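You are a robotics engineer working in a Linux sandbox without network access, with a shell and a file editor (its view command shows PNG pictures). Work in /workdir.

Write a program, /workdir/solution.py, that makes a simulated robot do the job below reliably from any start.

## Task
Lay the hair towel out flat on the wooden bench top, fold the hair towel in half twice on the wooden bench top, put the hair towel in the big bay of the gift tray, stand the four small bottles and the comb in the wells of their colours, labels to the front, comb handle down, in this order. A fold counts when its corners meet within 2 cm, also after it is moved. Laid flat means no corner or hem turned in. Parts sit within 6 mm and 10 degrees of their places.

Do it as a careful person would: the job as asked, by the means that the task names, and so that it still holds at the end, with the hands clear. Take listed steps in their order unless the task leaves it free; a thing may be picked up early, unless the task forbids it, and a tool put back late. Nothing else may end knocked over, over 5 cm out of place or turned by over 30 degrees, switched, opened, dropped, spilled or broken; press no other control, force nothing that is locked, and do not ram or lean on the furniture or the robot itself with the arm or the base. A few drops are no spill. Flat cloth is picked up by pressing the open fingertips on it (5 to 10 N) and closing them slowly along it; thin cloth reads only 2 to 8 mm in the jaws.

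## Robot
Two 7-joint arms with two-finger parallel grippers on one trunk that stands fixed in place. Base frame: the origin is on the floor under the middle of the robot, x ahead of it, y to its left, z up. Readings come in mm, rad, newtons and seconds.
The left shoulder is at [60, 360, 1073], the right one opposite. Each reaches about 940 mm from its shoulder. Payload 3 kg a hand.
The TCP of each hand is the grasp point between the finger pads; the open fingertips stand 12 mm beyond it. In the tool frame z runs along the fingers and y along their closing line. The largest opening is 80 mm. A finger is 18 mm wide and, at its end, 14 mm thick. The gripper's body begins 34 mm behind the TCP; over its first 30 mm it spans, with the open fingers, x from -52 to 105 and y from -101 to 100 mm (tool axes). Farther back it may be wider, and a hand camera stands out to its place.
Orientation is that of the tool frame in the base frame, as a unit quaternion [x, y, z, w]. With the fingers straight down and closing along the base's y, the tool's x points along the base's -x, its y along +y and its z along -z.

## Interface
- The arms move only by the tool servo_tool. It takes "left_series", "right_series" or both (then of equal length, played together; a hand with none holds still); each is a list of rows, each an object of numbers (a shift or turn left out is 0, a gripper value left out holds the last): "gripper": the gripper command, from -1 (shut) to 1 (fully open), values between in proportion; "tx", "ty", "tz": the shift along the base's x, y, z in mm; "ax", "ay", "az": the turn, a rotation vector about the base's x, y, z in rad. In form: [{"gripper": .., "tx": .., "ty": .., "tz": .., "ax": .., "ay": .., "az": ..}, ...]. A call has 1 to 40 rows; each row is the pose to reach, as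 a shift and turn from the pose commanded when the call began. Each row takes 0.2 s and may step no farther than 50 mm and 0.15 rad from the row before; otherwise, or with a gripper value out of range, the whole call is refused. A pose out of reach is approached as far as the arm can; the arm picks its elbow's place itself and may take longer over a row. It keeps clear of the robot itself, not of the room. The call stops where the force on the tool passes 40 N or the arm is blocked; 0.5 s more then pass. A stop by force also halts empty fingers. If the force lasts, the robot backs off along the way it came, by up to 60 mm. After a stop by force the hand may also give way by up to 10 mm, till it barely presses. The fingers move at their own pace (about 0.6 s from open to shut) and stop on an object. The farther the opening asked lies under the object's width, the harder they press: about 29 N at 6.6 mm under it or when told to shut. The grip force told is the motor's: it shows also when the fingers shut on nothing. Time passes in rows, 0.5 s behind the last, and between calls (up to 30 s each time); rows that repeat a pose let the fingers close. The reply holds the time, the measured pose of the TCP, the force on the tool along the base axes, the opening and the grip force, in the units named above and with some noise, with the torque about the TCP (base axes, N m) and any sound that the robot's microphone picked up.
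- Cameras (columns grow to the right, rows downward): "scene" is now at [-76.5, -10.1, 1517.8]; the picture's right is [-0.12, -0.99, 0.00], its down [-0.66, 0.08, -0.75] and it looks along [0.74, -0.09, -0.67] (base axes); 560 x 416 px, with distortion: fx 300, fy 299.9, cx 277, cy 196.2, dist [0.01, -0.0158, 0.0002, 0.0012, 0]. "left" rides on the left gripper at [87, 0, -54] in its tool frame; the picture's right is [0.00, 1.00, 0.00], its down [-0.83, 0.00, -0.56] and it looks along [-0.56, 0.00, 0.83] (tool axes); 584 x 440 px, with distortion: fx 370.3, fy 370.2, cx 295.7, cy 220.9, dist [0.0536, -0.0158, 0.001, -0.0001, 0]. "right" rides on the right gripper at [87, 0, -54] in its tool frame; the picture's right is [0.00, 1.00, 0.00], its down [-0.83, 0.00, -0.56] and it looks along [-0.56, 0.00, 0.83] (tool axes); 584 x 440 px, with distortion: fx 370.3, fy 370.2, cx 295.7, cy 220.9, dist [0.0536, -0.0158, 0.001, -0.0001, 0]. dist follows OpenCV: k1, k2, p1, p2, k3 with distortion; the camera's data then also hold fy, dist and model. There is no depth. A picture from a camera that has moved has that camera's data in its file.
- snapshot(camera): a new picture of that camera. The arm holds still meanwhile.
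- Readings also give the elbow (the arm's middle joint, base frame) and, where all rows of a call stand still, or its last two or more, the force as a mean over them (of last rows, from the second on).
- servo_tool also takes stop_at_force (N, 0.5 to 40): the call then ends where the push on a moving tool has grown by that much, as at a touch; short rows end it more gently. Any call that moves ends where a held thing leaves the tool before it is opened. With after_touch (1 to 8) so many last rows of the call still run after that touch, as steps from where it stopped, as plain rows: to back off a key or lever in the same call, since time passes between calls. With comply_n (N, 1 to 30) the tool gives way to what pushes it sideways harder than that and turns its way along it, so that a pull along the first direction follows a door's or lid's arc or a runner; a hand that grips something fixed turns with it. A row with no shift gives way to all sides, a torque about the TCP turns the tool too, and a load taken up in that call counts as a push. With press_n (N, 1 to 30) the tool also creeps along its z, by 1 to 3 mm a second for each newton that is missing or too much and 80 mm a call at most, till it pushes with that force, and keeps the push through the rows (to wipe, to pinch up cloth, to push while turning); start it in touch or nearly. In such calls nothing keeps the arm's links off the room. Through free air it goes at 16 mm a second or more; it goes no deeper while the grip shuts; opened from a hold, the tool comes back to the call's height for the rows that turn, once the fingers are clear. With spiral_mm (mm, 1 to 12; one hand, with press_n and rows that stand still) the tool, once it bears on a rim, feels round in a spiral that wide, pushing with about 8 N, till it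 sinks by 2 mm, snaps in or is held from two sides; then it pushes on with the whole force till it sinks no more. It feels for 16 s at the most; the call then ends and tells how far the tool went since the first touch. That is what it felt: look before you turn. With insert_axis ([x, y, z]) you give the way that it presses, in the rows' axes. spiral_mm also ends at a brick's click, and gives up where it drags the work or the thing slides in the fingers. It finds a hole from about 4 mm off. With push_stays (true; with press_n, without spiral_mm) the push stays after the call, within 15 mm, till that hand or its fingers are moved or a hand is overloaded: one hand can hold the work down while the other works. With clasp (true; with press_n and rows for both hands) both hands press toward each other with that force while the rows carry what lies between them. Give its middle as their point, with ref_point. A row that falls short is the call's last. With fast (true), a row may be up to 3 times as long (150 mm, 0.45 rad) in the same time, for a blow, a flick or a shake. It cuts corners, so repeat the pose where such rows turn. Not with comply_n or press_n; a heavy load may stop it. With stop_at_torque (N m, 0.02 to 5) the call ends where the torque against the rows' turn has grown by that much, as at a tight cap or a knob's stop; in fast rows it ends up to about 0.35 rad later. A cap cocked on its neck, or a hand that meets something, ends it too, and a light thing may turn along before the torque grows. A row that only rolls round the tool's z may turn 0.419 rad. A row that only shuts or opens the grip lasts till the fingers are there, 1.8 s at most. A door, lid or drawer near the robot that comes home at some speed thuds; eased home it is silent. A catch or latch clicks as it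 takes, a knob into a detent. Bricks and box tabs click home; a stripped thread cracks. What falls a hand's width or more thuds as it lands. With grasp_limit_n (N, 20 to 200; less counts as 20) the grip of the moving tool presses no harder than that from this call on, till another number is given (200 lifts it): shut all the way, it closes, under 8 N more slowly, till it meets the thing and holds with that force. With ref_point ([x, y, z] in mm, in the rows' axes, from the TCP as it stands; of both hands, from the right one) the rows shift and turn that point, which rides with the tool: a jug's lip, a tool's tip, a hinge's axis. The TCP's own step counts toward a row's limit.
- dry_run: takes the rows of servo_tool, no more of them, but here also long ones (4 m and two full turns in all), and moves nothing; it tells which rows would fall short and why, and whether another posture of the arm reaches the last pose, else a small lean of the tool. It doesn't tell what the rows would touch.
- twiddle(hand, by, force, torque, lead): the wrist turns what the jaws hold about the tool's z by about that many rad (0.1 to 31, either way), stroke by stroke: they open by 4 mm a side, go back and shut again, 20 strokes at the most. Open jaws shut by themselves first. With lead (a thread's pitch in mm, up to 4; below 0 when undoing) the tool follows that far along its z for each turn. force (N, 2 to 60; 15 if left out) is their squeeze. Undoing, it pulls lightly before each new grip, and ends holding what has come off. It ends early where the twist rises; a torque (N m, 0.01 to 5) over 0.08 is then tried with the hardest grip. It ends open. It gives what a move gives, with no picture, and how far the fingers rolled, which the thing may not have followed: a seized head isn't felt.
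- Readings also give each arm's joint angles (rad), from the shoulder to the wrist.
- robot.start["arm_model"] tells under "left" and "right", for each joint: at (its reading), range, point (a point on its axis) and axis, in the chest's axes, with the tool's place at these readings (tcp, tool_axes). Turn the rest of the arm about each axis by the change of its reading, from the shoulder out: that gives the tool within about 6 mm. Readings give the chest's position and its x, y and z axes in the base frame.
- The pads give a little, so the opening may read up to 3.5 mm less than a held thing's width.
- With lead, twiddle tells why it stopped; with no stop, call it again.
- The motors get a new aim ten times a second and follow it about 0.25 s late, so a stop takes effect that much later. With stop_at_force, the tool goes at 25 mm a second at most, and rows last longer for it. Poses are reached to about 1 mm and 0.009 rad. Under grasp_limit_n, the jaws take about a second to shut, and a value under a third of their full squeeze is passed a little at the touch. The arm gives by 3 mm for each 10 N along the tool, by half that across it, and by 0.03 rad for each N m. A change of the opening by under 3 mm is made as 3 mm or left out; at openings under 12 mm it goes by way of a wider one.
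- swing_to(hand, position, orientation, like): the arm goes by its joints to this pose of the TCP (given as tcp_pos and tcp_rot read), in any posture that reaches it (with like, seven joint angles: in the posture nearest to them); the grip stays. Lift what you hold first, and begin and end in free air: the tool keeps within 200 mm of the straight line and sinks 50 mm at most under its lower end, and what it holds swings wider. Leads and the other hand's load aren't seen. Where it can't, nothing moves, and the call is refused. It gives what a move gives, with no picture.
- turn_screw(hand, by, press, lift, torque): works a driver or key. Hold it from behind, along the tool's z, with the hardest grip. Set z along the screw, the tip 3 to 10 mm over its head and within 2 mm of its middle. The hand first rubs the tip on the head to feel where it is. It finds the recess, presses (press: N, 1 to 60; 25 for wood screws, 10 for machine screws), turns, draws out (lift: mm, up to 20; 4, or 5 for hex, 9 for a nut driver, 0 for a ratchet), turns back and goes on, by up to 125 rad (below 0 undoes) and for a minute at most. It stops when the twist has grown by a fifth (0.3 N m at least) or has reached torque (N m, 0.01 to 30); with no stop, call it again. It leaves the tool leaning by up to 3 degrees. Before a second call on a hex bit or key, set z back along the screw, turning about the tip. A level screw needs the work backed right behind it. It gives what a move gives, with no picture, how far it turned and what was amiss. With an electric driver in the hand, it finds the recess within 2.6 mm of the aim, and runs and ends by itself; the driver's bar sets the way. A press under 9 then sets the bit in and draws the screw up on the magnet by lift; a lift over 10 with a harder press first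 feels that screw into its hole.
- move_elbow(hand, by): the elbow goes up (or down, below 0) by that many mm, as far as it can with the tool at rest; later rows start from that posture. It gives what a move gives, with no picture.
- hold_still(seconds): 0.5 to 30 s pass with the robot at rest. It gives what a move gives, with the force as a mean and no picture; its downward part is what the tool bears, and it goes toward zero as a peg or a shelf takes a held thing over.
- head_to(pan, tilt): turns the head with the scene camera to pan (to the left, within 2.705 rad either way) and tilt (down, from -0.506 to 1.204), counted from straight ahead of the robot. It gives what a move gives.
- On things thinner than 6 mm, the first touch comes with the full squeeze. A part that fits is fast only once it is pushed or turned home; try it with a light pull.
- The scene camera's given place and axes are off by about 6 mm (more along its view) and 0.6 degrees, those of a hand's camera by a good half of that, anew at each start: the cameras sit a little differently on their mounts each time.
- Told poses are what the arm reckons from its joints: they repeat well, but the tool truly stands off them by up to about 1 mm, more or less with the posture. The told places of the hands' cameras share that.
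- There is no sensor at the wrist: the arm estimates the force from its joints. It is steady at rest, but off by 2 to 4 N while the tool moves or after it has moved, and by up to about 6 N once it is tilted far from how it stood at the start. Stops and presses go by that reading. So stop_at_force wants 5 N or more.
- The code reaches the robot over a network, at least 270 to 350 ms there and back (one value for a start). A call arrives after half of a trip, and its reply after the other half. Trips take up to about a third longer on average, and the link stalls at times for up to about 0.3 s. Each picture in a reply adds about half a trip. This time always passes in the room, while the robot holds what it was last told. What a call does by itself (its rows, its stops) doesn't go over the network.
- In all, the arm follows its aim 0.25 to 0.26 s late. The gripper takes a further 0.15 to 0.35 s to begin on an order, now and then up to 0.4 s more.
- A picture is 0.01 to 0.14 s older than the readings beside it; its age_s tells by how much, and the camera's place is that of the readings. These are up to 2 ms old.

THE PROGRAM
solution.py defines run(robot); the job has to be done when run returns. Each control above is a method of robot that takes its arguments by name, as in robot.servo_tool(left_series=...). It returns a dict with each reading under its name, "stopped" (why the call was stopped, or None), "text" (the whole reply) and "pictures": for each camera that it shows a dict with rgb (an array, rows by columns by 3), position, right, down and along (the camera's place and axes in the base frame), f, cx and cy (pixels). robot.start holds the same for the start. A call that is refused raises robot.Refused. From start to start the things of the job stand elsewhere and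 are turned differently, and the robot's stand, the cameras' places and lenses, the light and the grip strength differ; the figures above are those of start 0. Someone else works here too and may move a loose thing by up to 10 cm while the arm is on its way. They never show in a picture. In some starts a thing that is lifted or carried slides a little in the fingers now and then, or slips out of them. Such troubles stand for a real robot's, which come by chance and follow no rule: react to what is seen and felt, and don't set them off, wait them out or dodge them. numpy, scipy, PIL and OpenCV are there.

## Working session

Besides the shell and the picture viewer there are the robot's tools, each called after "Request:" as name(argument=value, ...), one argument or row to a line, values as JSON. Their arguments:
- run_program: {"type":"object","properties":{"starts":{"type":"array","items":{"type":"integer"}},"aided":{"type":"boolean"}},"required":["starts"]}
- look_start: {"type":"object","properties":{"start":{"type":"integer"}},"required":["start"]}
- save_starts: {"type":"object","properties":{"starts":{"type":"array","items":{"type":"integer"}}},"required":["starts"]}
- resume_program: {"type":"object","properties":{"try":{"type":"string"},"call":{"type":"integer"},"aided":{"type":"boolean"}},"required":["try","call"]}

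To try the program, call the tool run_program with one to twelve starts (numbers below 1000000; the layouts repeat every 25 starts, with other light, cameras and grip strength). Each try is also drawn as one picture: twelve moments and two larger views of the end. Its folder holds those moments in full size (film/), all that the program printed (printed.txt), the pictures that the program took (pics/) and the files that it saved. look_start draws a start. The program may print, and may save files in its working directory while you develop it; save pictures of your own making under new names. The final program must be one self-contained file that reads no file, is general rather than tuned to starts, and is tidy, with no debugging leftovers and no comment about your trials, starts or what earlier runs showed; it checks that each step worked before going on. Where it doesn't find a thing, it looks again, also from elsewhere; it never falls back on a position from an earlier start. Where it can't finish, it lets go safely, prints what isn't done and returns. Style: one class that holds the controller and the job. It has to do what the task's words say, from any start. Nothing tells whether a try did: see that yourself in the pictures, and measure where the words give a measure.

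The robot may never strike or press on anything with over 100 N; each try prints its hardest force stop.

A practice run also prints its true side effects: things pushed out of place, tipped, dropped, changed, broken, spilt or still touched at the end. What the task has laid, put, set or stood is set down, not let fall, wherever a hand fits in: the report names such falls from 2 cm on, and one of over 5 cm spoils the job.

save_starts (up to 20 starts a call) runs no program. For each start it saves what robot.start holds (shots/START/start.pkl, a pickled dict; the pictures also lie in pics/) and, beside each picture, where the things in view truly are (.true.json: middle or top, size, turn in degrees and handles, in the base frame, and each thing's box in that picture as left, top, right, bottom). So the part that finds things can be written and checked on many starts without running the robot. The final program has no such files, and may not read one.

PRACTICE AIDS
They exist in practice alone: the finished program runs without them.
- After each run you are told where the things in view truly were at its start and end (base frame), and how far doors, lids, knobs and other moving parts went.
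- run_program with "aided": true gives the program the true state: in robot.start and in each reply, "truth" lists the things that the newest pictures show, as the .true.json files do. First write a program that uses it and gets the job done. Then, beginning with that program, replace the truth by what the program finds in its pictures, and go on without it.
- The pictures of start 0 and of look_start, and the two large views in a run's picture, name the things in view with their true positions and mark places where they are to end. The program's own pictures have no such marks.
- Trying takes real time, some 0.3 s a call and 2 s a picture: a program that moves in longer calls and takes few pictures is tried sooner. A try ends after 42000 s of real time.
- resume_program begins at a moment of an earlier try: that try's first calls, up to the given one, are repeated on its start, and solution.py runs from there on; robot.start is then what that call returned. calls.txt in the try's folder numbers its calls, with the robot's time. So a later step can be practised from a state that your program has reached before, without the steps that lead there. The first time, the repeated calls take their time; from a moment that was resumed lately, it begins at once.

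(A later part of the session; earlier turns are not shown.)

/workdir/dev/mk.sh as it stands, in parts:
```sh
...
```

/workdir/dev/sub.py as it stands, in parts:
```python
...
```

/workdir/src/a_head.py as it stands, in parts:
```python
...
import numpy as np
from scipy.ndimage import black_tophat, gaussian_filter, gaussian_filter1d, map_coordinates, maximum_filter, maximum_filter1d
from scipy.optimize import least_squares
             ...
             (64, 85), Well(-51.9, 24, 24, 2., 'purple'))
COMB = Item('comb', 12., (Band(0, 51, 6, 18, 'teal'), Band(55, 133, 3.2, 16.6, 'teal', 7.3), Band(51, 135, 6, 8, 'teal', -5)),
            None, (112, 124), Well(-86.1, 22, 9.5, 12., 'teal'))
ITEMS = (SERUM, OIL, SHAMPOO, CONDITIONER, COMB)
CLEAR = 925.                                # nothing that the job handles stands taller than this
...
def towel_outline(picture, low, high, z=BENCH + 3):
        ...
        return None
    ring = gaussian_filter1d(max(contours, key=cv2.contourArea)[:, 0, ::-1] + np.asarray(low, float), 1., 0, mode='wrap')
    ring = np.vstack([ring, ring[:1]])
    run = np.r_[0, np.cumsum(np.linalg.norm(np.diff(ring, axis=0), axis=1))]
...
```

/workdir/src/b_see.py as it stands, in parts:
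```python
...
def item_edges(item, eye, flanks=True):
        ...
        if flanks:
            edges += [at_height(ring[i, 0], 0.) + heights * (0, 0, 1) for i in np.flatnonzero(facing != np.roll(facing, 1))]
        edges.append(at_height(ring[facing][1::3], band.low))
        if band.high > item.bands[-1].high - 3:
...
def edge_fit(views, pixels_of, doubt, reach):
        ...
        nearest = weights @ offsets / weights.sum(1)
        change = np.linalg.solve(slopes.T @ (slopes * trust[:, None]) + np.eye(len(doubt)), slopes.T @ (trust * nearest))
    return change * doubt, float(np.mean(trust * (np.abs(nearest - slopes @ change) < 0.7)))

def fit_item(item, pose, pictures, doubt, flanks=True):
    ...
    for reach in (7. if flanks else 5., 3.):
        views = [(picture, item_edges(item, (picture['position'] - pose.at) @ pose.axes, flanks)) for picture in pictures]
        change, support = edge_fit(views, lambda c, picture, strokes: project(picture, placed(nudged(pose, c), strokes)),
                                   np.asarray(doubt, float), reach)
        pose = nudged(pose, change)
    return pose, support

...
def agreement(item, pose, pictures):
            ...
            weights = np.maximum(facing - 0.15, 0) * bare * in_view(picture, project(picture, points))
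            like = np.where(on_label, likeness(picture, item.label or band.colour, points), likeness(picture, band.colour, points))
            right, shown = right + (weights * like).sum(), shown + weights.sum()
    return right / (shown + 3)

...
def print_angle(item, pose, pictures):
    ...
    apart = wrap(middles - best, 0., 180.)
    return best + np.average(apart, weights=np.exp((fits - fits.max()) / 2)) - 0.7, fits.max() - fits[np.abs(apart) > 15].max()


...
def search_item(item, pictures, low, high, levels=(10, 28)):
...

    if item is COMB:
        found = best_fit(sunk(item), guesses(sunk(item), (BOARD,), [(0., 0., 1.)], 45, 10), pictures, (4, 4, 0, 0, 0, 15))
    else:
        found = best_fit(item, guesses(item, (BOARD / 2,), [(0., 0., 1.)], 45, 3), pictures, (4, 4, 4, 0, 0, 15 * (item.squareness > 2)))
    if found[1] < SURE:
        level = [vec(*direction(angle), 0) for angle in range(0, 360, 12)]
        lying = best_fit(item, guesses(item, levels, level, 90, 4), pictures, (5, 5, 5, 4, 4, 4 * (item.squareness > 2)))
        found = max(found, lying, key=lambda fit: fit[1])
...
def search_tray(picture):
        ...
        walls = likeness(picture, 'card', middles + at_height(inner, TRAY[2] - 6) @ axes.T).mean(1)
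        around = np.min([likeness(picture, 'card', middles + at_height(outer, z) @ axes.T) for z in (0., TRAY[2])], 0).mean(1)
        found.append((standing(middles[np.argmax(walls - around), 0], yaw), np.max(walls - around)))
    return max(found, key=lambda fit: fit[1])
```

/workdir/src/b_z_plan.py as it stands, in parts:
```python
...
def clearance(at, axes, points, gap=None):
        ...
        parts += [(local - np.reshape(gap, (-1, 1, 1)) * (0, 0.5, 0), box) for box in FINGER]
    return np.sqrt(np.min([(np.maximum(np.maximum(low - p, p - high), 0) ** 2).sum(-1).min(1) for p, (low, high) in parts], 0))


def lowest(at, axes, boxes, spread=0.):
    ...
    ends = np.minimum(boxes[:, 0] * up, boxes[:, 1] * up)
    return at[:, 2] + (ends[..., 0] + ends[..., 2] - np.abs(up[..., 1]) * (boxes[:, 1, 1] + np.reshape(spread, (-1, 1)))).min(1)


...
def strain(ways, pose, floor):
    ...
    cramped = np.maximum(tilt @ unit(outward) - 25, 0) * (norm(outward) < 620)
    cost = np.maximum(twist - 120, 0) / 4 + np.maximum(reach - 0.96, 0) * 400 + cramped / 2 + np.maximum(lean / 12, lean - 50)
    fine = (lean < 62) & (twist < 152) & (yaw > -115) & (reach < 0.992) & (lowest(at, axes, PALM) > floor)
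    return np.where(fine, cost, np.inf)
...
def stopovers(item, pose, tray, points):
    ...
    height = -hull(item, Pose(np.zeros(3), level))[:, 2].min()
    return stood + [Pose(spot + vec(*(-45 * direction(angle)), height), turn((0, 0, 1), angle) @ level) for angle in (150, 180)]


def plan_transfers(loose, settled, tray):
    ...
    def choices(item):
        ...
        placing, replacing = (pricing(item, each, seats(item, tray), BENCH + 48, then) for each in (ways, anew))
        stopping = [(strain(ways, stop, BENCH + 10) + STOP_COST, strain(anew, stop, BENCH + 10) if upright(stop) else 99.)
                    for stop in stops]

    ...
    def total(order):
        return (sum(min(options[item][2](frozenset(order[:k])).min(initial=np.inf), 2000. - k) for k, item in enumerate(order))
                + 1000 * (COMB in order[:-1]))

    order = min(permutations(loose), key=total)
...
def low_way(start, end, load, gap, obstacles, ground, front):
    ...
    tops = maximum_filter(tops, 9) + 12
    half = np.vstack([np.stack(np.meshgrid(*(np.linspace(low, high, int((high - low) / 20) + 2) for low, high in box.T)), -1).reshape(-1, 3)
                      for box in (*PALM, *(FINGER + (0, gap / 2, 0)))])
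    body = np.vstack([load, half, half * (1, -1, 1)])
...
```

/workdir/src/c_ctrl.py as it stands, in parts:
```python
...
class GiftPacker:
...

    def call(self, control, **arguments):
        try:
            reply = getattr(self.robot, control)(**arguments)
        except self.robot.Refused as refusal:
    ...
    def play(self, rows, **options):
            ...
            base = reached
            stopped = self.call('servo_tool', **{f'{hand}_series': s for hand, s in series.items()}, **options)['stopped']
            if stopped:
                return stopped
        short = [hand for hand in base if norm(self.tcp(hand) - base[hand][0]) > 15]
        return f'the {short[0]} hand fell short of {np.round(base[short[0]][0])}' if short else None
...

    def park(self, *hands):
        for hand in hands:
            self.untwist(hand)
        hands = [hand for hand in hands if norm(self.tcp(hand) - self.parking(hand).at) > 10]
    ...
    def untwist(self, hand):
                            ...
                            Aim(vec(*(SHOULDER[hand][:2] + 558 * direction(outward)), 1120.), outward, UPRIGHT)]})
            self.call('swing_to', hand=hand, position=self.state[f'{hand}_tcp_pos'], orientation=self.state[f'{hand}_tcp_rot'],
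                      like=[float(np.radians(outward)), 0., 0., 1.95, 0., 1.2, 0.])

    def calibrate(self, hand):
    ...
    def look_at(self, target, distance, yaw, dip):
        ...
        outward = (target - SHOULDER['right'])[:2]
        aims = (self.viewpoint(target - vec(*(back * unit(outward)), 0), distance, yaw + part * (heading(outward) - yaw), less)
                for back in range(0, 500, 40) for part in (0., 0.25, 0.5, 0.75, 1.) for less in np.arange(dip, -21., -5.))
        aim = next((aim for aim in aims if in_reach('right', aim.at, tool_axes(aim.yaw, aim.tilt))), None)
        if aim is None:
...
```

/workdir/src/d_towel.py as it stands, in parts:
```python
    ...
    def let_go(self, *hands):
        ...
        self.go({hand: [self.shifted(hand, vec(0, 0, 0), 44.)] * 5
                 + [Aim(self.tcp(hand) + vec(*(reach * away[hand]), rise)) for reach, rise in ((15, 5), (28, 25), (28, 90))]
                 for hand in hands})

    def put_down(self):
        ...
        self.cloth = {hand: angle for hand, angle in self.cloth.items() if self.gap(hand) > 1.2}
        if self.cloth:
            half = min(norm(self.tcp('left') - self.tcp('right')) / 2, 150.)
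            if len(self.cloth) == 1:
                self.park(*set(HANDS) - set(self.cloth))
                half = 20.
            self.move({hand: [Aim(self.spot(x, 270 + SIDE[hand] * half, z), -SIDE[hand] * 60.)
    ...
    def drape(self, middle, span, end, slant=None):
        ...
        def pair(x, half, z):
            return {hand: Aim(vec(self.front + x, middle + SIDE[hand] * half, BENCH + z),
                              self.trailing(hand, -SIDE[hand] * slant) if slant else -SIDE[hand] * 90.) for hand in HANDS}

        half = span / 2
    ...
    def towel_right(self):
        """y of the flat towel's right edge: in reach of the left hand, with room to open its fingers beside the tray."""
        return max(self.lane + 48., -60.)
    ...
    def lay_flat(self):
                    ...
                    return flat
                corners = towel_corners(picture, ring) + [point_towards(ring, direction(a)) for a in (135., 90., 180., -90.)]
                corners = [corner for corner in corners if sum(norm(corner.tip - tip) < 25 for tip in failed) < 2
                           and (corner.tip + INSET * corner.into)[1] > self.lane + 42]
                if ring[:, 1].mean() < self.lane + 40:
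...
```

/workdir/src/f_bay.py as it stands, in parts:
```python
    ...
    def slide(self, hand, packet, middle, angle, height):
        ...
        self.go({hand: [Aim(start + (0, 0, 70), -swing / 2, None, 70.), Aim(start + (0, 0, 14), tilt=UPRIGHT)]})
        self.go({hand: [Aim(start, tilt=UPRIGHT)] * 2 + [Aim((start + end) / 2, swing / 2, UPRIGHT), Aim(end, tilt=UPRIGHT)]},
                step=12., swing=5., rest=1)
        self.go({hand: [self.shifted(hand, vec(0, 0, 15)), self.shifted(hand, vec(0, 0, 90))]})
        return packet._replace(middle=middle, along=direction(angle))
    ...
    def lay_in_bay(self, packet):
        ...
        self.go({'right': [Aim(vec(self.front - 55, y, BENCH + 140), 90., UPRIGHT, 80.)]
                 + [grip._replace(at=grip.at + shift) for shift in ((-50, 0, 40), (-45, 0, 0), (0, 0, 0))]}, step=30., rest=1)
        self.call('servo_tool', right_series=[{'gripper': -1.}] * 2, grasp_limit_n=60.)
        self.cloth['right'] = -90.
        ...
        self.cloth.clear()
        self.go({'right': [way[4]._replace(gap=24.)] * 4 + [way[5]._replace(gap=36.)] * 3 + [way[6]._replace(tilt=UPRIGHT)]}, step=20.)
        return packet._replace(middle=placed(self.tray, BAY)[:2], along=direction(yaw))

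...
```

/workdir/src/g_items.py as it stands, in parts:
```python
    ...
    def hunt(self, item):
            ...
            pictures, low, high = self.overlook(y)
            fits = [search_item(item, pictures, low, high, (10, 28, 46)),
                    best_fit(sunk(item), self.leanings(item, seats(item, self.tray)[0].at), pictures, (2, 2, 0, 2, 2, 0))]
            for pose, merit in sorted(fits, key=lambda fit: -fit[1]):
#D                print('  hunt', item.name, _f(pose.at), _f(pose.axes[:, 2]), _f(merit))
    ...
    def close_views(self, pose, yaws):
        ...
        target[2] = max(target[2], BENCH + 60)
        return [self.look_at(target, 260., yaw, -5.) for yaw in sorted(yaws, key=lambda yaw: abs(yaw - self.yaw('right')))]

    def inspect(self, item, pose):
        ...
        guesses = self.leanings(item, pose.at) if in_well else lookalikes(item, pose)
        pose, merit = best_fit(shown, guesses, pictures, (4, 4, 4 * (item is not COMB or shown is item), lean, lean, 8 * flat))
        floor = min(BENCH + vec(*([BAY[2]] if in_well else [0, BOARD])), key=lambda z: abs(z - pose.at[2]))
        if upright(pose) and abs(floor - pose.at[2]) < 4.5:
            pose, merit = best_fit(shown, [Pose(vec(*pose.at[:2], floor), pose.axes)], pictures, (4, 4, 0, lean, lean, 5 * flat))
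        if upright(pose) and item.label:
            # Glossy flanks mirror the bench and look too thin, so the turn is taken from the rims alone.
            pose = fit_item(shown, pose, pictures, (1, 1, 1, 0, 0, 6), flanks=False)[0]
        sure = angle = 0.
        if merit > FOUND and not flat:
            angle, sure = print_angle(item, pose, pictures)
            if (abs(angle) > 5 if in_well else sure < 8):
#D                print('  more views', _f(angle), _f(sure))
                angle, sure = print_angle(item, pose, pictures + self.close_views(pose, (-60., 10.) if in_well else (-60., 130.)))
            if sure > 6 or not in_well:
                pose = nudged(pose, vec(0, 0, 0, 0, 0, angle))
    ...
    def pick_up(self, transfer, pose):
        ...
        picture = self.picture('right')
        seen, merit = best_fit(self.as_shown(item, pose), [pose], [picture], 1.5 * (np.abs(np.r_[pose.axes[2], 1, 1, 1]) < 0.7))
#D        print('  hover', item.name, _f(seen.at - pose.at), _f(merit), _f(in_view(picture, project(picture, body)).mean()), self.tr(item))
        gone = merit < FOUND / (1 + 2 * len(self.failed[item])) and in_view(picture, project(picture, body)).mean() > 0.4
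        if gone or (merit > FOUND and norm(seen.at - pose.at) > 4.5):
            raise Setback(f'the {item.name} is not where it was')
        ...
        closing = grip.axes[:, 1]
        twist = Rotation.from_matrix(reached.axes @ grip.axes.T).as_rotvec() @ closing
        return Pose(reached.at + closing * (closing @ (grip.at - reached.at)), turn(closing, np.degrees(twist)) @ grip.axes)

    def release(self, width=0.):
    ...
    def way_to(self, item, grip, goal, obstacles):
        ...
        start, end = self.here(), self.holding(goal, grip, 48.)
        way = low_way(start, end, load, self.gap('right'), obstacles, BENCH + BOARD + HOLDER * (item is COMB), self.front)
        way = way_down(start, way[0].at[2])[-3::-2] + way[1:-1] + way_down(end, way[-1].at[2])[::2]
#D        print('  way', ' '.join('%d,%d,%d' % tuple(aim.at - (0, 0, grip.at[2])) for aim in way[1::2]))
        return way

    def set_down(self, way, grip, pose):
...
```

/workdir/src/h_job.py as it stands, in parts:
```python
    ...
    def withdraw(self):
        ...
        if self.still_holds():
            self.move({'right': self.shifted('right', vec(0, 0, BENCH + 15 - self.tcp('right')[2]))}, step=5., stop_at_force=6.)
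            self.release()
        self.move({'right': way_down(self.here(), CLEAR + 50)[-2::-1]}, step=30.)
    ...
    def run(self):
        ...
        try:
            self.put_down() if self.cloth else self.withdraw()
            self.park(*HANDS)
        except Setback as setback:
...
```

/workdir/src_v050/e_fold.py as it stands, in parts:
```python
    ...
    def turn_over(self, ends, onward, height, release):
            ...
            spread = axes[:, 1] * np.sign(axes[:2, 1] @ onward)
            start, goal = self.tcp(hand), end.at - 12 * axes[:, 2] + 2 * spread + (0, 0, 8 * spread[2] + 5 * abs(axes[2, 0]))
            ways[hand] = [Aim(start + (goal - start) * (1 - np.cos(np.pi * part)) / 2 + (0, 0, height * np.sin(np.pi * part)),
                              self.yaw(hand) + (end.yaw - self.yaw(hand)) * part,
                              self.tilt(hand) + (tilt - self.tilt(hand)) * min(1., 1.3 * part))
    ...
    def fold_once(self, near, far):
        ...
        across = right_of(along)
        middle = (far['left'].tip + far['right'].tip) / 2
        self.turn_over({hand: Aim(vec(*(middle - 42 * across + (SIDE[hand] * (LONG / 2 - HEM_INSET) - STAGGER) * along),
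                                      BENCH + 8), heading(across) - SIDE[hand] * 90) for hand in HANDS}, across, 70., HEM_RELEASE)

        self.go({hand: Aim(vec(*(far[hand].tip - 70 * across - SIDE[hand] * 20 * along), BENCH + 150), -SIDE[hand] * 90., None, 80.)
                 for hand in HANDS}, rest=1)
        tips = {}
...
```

```bash
cd /workdir; cp solution.py /tmp/before_tidy.py; python3 - <<'EOF'
import sys; sys.path.insert(0,'dev')
from sub import sub
sub('a_head.py',
("from scipy.ndimage import black_tophat, gaussian_filter, gaussian_filter1d, map_coordinates, maximum_filter, maximum_filter1d",
 "from scipy.ndimage import (black_tophat, gaussian_filter, gaussian_filter1d, map_coordinates, maximum_filter,\n                           maximum_filter1d)"),
("""Band(55, 133, 3.2, 16.6, 'teal', 7.3), Band(51, 135, 6, 8, 'teal', -5)),
            None, (112""","""Band(55, 133, 3.2, 16.6, 'teal', 7.3),
                          Band(51, 135, 6, 8, 'teal', -5)), None,
            (112"""),
("""    ring = gaussian_filter1d(max(contours, key=cv2.contourArea)[:, 0, ::-1] + np.asarray(low, float), 1., 0, mode='wrap')
""","""    ring = max(contours, key=cv2.contourArea)[:, 0, ::-1] + np.asarray(low, float)
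    ring = gaussian_filter1d(ring, 1., 0, mode='wrap')
"""))
sub('b_see.py',
("""            edges += [at_height(ring[i, 0], 0.) + heights * (0, 0, 1) for i in np.flatnonzero(facing != np.roll(facing, 1))]
""","""            edges += [at_height(point, 0.) + heights * (0, 0, 1) for point in ring[facing != np.roll(facing, 1), 0]]
"""),
("""        change = np.linalg.solve(slopes.T @ (slopes * trust[:, None]) + np.eye(len(doubt)), slopes.T @ (trust * nearest))
""","""        weighted = slopes.T * trust
        change = np.linalg.solve(weighted @ slopes + np.eye(len(doubt)), weighted @ nearest)
"""),
("""        views = [(picture, item_edges(item, (picture['position'] - pose.at) @ pose.axes, flanks)) for picture in pictures]
        change, support = edge_fit(views, lambda c, picture, strokes: project(picture, placed(nudged(pose, c), strokes)),
                                   np.asarray(doubt, float), reach)
""","""        change, support = edge_fit(
            [(picture, item_edges(item, (picture['position'] - pose.at) @ pose.axes, flanks)) for picture in pictures],
            lambda c, picture, strokes: project(picture, placed(nudged(pose, c), strokes)), vec(*doubt), reach)
"""),
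("""            like = np.where(on_label, likeness(picture, item.label or band.colour, points), likeness(picture, band.colour, points))
""","""            like = np.where(on_label, likeness(picture, item.label or band.colour, points),
                            likeness(picture, band.colour, points))
"""),
("""    return best + np.average(apart, weights=np.exp((fits - fits.max()) / 2)) - 0.7, fits.max() - fits[np.abs(apart) > 15].max()
""","""    angle = best + np.average(apart, weights=np.exp((fits - fits.max()) / 2)) - 0.7
    return angle, fits.max() - fits[np.abs(apart) > 15].max()
"""),
("""    if item is COMB:
        found = best_fit(sunk(item), guesses(sunk(item), (BOARD,), [(0., 0., 1.)], 45, 10), pictures, (4, 4, 0, 0, 0, 15))
    else:
        found = best_fit(item, guesses(item, (BOARD / 2,), [(0., 0., 1.)], 45, 3), pictures, (4, 4, 4, 0, 0, 15 * (item.squareness > 2)))
""","""    flat, up = item.squareness > 2, [(0., 0., 1.)]
    if item is COMB:
        found = best_fit(sunk(item), guesses(sunk(item), (BOARD,), up, 45, 10), pictures, (4, 4, 0, 0, 0, 15))
    else:
        found = best_fit(item, guesses(item, (BOARD / 2,), up, 45, 3), pictures, (4, 4, 4, 0, 0, 15 * flat))
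"""),
("(5, 5, 5, 4, 4, 4 * (item.squareness > 2)))","(5, 5, 5, 4, 4, 4 * flat))"),
("""        around = np.min([likeness(picture, 'card', middles + at_height(outer, z) @ axes.T) for z in (0., TRAY[2])], 0).mean(1)
        found.append((standing(middles[np.argmax(walls - around), 0], yaw), np.max(walls - around)))
""","""        around = [likeness(picture, 'card', middles + at_height(outer, z) @ axes.T) for z in (0., TRAY[2])]
        scores = walls - np.min(around, 0).mean(1)
        found.append((standing(middles[np.argmax(scores), 0], yaw), scores.max()))
"""))
sub('b_z_plan.py',
("""    return np.sqrt(np.min([(np.maximum(np.maximum(low - p, p - high), 0) ** 2).sum(-1).min(1) for p, (low, high) in parts], 0))
""","""    squares = [(np.maximum(np.maximum(low - p, p - high), 0) ** 2).sum(-1).min(1) for p, (low, high) in parts]
    return np.sqrt(np.min(squares, 0))
"""),
("""    return at[:, 2] + (ends[..., 0] + ends[..., 2] - np.abs(up[..., 1]) * (boxes[:, 1, 1] + np.reshape(spread, (-1, 1)))).min(1)
""","""    sideways = np.abs(up[..., 1]) * (boxes[:, 1, 1] + np.reshape(spread, (-1, 1)))
    return at[:, 2] + (ends[..., 0] + ends[..., 2] - sideways).min(1)
"""),
("""    cost = np.maximum(twist - 120, 0) / 4 + np.maximum(reach - 0.96, 0) * 400 + cramped / 2 + np.maximum(lean / 12, lean - 50)
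""","""    cost = (np.maximum(twist - 120, 0) / 4 + np.maximum(reach - 0.96, 0) * 400 + cramped / 2
            + np.maximum(lean / 12, lean - 50))
"""),
("""turn((0, 0, 1), angle) @ level) for angle in (150, 180)]""","""turn((0, 0, 1), angle) @ level)
                    for angle in (150, 180)]"""),
("""STOP_COST, strain(anew, stop, BENCH + 10) if upright(stop) else 99.)
                    for stop in stops]""","""STOP_COST,
                     strain(anew, stop, BENCH + 10) if upright(stop) else 99.) for stop in stops]"""),
("""        return (sum(min(options[item][2](frozenset(order[:k])).min(initial=np.inf), 2000. - k) for k, item in enumerate(order))
                + 1000 * (COMB in order[:-1]))
""","""        least = [options[item][2](frozenset(order[:k])).min(initial=np.inf) for k, item in enumerate(order)]
        return sum(min(cost, 2000. - k) for k, cost in enumerate(least)) + 1000 * (COMB in order[:-1])
"""),
("""    half = np.vstack([np.stack(np.meshgrid(*(np.linspace(low, high, int((high - low) / 20) + 2) for low, high in box.T)), -1).reshape(-1, 3)
                      for box""","""    half = np.vstack([list(product(*(np.linspace(low, high, int((high - low) / 20) + 2) for low, high in box.T)))
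                      for box"""))
sub('c_ctrl.py',
("""            stopped = self.call('servo_tool', **{f'{hand}_series': s for hand, s in series.items()}, **options)['stopped']
            if stopped:
                return stopped
""","""            reply = self.call('servo_tool', **{f'{hand}_series': part for hand, part in series.items()}, **options)
            if reply['stopped']:
                return reply['stopped']
"""),
("""position=self.state[f'{hand}_tcp_pos'], orientation=self.state[f'{hand}_tcp_rot'],
""","""position=self.state[f'{hand}_tcp_pos'],
                      orientation=self.state[f'{hand}_tcp_rot'],
"""),
("""        aims = (self.viewpoint(target - vec(*(back * unit(outward)), 0), distance, yaw + part * (heading(outward) - yaw), less)
                for back in range(0, 500, 40) for part in (0., 0.25, 0.5, 0.75, 1.) for less in np.arange(dip, -21., -5.))
""","""        choices = product(range(0, 500, 40), np.linspace(yaw, heading(outward), 5), np.arange(dip, -21., -5.))
        aims = (self.viewpoint(target - vec(*(back * unit(outward)), 0), distance, *view) for back, *view in choices)
"""))
sub('d_towel.py',
("""                 + [Aim(self.tcp(hand) + vec(*(reach * away[hand]), rise)) for reach, rise in ((15, 5), (28, 25), (28, 90))]
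                 for hand in hands})""","""                 + [Aim(self.tcp(hand) + vec(*(reach * away[hand]), rise))
                    for reach, rise in ((15, 5), (28, 25), (28, 90))] for hand in hands})"""),
("""if slant else -SIDE[hand] * 90.) for hand in HANDS}""","""if slant else -SIDE[hand] * 90.)
                    for hand in HANDS}"""),
('''in reach of the left hand, with room to open its fingers beside the tray."""''','''in reach of the left hand, with room for its fingers beside the tray."""'''),
("""                corners = towel_corners(picture, ring) + [point_towards(ring, direction(a)) for a in (135., 90., 180., -90.)]
""","""                corners = towel_corners(picture, ring)
                corners += [point_towards(ring, direction(angle)) for angle in (135., 90., 180., -90.)]
"""))
sub('e_fold.py',
("""            start, goal = self.tcp(hand), end.at - 12 * axes[:, 2] + 2 * spread + (0, 0, 8 * spread[2] + 5 * abs(axes[2, 0]))
            ways[hand] = [Aim(start + (goal - start) * (1 - np.cos(np.pi * part)) / 2 + (0, 0, height * np.sin(np.pi * part)),
""","""            start = self.tcp(hand)
            goal = end.at - 12 * axes[:, 2] + 2 * spread + (0, 0, 8 * spread[2] + 5 * abs(axes[2, 0]))
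            ways[hand] = [Aim(start + (goal - start) * (1 - np.cos(np.pi * part)) / 2
                              + (0, 0, height * np.sin(np.pi * part)),
"""),
("""        middle = (far['left'].tip + far['right'].tip) / 2
        self.turn_over({hand: Aim(vec(*(middle - 42 * across + (SIDE[hand] * (LONG / 2 - HEM_INSET) - STAGGER) * along),
                                      BENCH + 8), heading(across) - SIDE[hand] * 90) for hand in HANDS}, across, 70., HEM_RELEASE)
""","""        middle = (far['left'].tip + far['right'].tip) / 2 - 42 * across - STAGGER * along
        self.turn_over({hand: Aim(vec(*(middle + SIDE[hand] * (LONG / 2 - HEM_INSET) * along), BENCH + 8),
                                  heading(across) - SIDE[hand] * 90) for hand in HANDS}, across, 70., HEM_RELEASE)
"""),
("""BENCH + 150), -SIDE[hand] * 90., None, 80.)
                 for hand in HANDS}, rest=1)""","""BENCH + 150),
                           -SIDE[hand] * 90., None, 80.) for hand in HANDS}, rest=1)"""))
sub('f_bay.py',
("""        self.go({hand: [Aim(start, tilt=UPRIGHT)] * 2 + [Aim((start + end) / 2, swing / 2, UPRIGHT), Aim(end, tilt=UPRIGHT)]},
                step=12., swing=5., rest=1)
""","""        self.go({hand: [Aim(start, tilt=UPRIGHT)] * 2
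                 + [Aim((start + end) / 2, swing / 2, UPRIGHT), Aim(end, tilt=UPRIGHT)]}, step=12., swing=5., rest=1)
"""),
("""(0, 0, 0))]}, step=30., rest=1)""","""(0, 0, 0))]},
                step=30., rest=1)"""),
("""[way[5]._replace(gap=36.)] * 3 + [way[6]._replace(tilt=UPRIGHT)]}, step=20.)""","""[way[5]._replace(gap=36.)] * 3
                 + [way[6]._replace(tilt=UPRIGHT)]}, step=20.)"""))
sub('g_items.py',
("""            fits = [search_item(item, pictures, low, high, (10, 28, 46)),
                    best_fit(sunk(item), self.leanings(item, seats(item, self.tray)[0].at), pictures, (2, 2, 0, 2, 2, 0))]
""","""            at_home = self.leanings(item, seats(item, self.tray)[0].at)
            fits = [search_item(item, pictures, low, high, (10, 28, 46)),
                    best_fit(sunk(item), at_home, pictures, (2, 2, 0, 2, 2, 0))]
"""),
("""        return [self.look_at(target, 260., yaw, -5.) for yaw in sorted(yaws, key=lambda yaw: abs(yaw - self.yaw('right')))]
""","""        nearest_first = sorted(yaws, key=lambda yaw: abs(yaw - self.yaw('right')))
        return [self.look_at(target, 260., yaw, -5.) for yaw in nearest_first]
"""),
("""        pose, merit = best_fit(shown, guesses, pictures, (4, 4, 4 * (item is not COMB or shown is item), lean, lean, 8 * flat))
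""","""        lift = 4. * (item is not COMB or shown is item)
        pose, merit = best_fit(shown, guesses, pictures, (4, 4, lift, lean, lean, 8 * flat))
"""),
("""            pose, merit = best_fit(shown, [Pose(vec(*pose.at[:2], floor), pose.axes)], pictures, (4, 4, 0, lean, lean, 5 * flat))
""","""            grounded = pose._replace(at=vec(*pose.at[:2], floor))
            pose, merit = best_fit(shown, [grounded], pictures, (4, 4, 0, lean, lean, 5 * flat))
"""),
("        sure = angle = 0.\n","#D        sure = angle = 0.\n"),
("""            if (abs(angle) > 5 if in_well else sure < 8):""","""            if abs(angle) > 5 if in_well else sure < 8:"""),
("""                angle, sure = print_angle(item, pose, pictures + self.close_views(pose, (-60., 10.) if in_well else (-60., 130.)))
""","""                more = self.close_views(pose, (-60., 10.) if in_well else (-60., 130.))
                angle, sure = print_angle(item, pose, pictures + more)
"""),
("""        seen, merit = best_fit(self.as_shown(item, pose), [pose], [picture], 1.5 * (np.abs(np.r_[pose.axes[2], 1, 1, 1]) < 0.7))
""","""        level = np.r_[np.abs(pose.axes[2]) < 0.7, 0, 0, 0]
        seen, merit = best_fit(self.as_shown(item, pose), [pose], [picture], 1.5 * level)
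"""),
("""        gone = merit < FOUND / (1 + 2 * len(self.failed[item])) and in_view(picture, project(picture, body)).mean() > 0.4
""","""        visible = in_view(picture, project(picture, body)).mean() > 0.4
        gone = visible and merit < FOUND / (1 + 2 * len(self.failed[item]))
"""),
("""        twist = Rotation.from_matrix(reached.axes @ grip.axes.T).as_rotvec() @ closing
        return Pose(reached.at + closing * (closing @ (grip.at - reached.at)), turn(closing, np.degrees(twist)) @ grip.axes)
""","""        twist = np.degrees(Rotation.from_matrix(reached.axes @ grip.axes.T).as_rotvec() @ closing)
        return Pose(reached.at + closing * (closing @ (grip.at - reached.at)), turn(closing, twist) @ grip.axes)
"""),
("""        way = low_way(start, end, load, self.gap('right'), obstacles, BENCH + BOARD + HOLDER * (item is COMB), self.front)
""","""        ground = BENCH + BOARD + HOLDER * (item is COMB)
        way = low_way(start, end, load, self.gap('right'), obstacles, ground, self.front)
"""),
("""        way = way_down(start, way[0].at[2])[-3::-2] + way[1:-1] + way_down(end, way[-1].at[2])[::2]
#D        print('  way', ' '.join('%d,%d,%d' % tuple(aim.at - (0, 0, grip.at[2])) for aim in way[1::2]))
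        return way
""","""        return way_down(start, way[0].at[2])[-3::-2] + way[1:-1] + way_down(end, way[-1].at[2])[::2]
"""))
sub('h_job.py',
("""            self.move({'right': self.shifted('right', vec(0, 0, BENCH + 15 - self.tcp('right')[2]))}, step=5., stop_at_force=6.)
""","""            drop = self.tcp('right')[2] - BENCH - 15
            self.move({'right': self.shifted('right', vec(0, 0, -drop))}, step=5., stop_at_force=6.)
"""),
("            self.put_down() if self.cloth else self.withdraw()\n","""            if self.cloth:
                self.put_down()
            else:
                self.withdraw()
"""))
EOF
sh dev/rel.sh; awk 'length>120' solution.py; wc solution.py
cat > dev/lint.py <<'EOF'
import ast,builtins,re,symtable
src=open('/workdir/solution.py').read(); tree=ast.parse(src)
top=set(dir(builtins))
for n in tree.body:
    if isinstance(n,(ast.FunctionDef,ast.ClassDef)): top.add(n.name)
    elif isinstance(n,(ast.Import,ast.ImportFrom)): top|={(a.asname or a.name) for a in n.names}
    elif isinstance(n,ast.Assign): top|={x.id for t in n.targets for x in ast.walk(t) if isinstance(x,ast.Name)}
def walk(t):
    for s in t.get_symbols():
        if s.is_global() and s.get_name() not in top: print('undefined',t.get_name(),s.get_name())
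    for c in t.get_children(): walk(c)
walk(symtable.symtable(src,'s','exec'))
for name in top-set(dir(builtins)):
    if len(re.findall(r'\b%s\b'%name,src))<2: print('unused',name)
for f in ast.walk(tree):
    if isinstance(f,ast.FunctionDef):
        if len(re.findall(r'\b%s\b'%f.name,src))<2 and f.name!='__init__': print('unused def',f.name)
        st={x.id for x in ast.walk(f) if isinstance(x,ast.Name) and isinstance(x.ctx,ast.Store)}|{a.arg for a in f.args.args}
        ld={x.id for x in ast.walk(f) if isinstance(x,ast.Name) and isinstance(x.ctx,ast.Load)}
        for v in st-ld-{'_'}: print('unused var',f.name,v)
        if ast.get_docstring(f) is None and f.end_lineno-f.lineno>5: print('nodoc',f.name)
attrs=set(re.findall(r'self\.(\w+)',src)); have=set(re.findall(r'def (\w+)\(',src))|set(re.findall(r'self\.(\w+) = ',src))
print(attrs-have)
EOF
python3 dev/lint.py; cat dev/b3.py
```

```text
 1811 12150 97941 solution.py
undefined top gap
undefined top on
nodoc guesses
nodoc choices
nodoc way_by
nodoc __init__
nodoc call
nodoc park
set()
def run(robot):
    j=Dev(robot)
    for t in robot.start.get('truth',[]): j.seen[t['name']]=t
    if not j.restore():
        j.glance_at_tray(); print('rough',_f(j.tray.at))
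        j.calibrate('right'); j.measure_tray()
    print('tray',_f(j.tray.at),_f(heading(j.tray.axes[:,0])),'mount',j.mount['right'].tolist(),'cast',j.cast['right'])
    try: j.stand_items()
    finally: j.dump()
    j.park('right')
```

```bash
cd /workdir; python3 - <<'EOF'
import sys; sys.path.insert(0,'dev')
from sub import sub
sub('c_ctrl.py',
("    def call(self, control, **arguments):\n",'    def call(self, control, **arguments):\n        """Uses a control of the robot and keeps its readings."""\n'),
("    def park(self, *hands):\n",'    def park(self, *hands):\n        """Takes hands, opened, to their sides, out of the way and of the view."""\n'))
EOF
cat > dev/b8.py <<'EOF'
def run(robot):
    j=Dev(robot)
    for t in robot.start.get('truth',[]): j.seen[t['name']]=t
    j.prepare(); j.park('left')
    try: j.stand_items()
    finally: j.dump()
    print('Done.' if len(j.settled)==5 else 'Not done')
    j.park('right')
EOF
sh dev/mk.sh dev/b8.py
```

```text
(no output)
```

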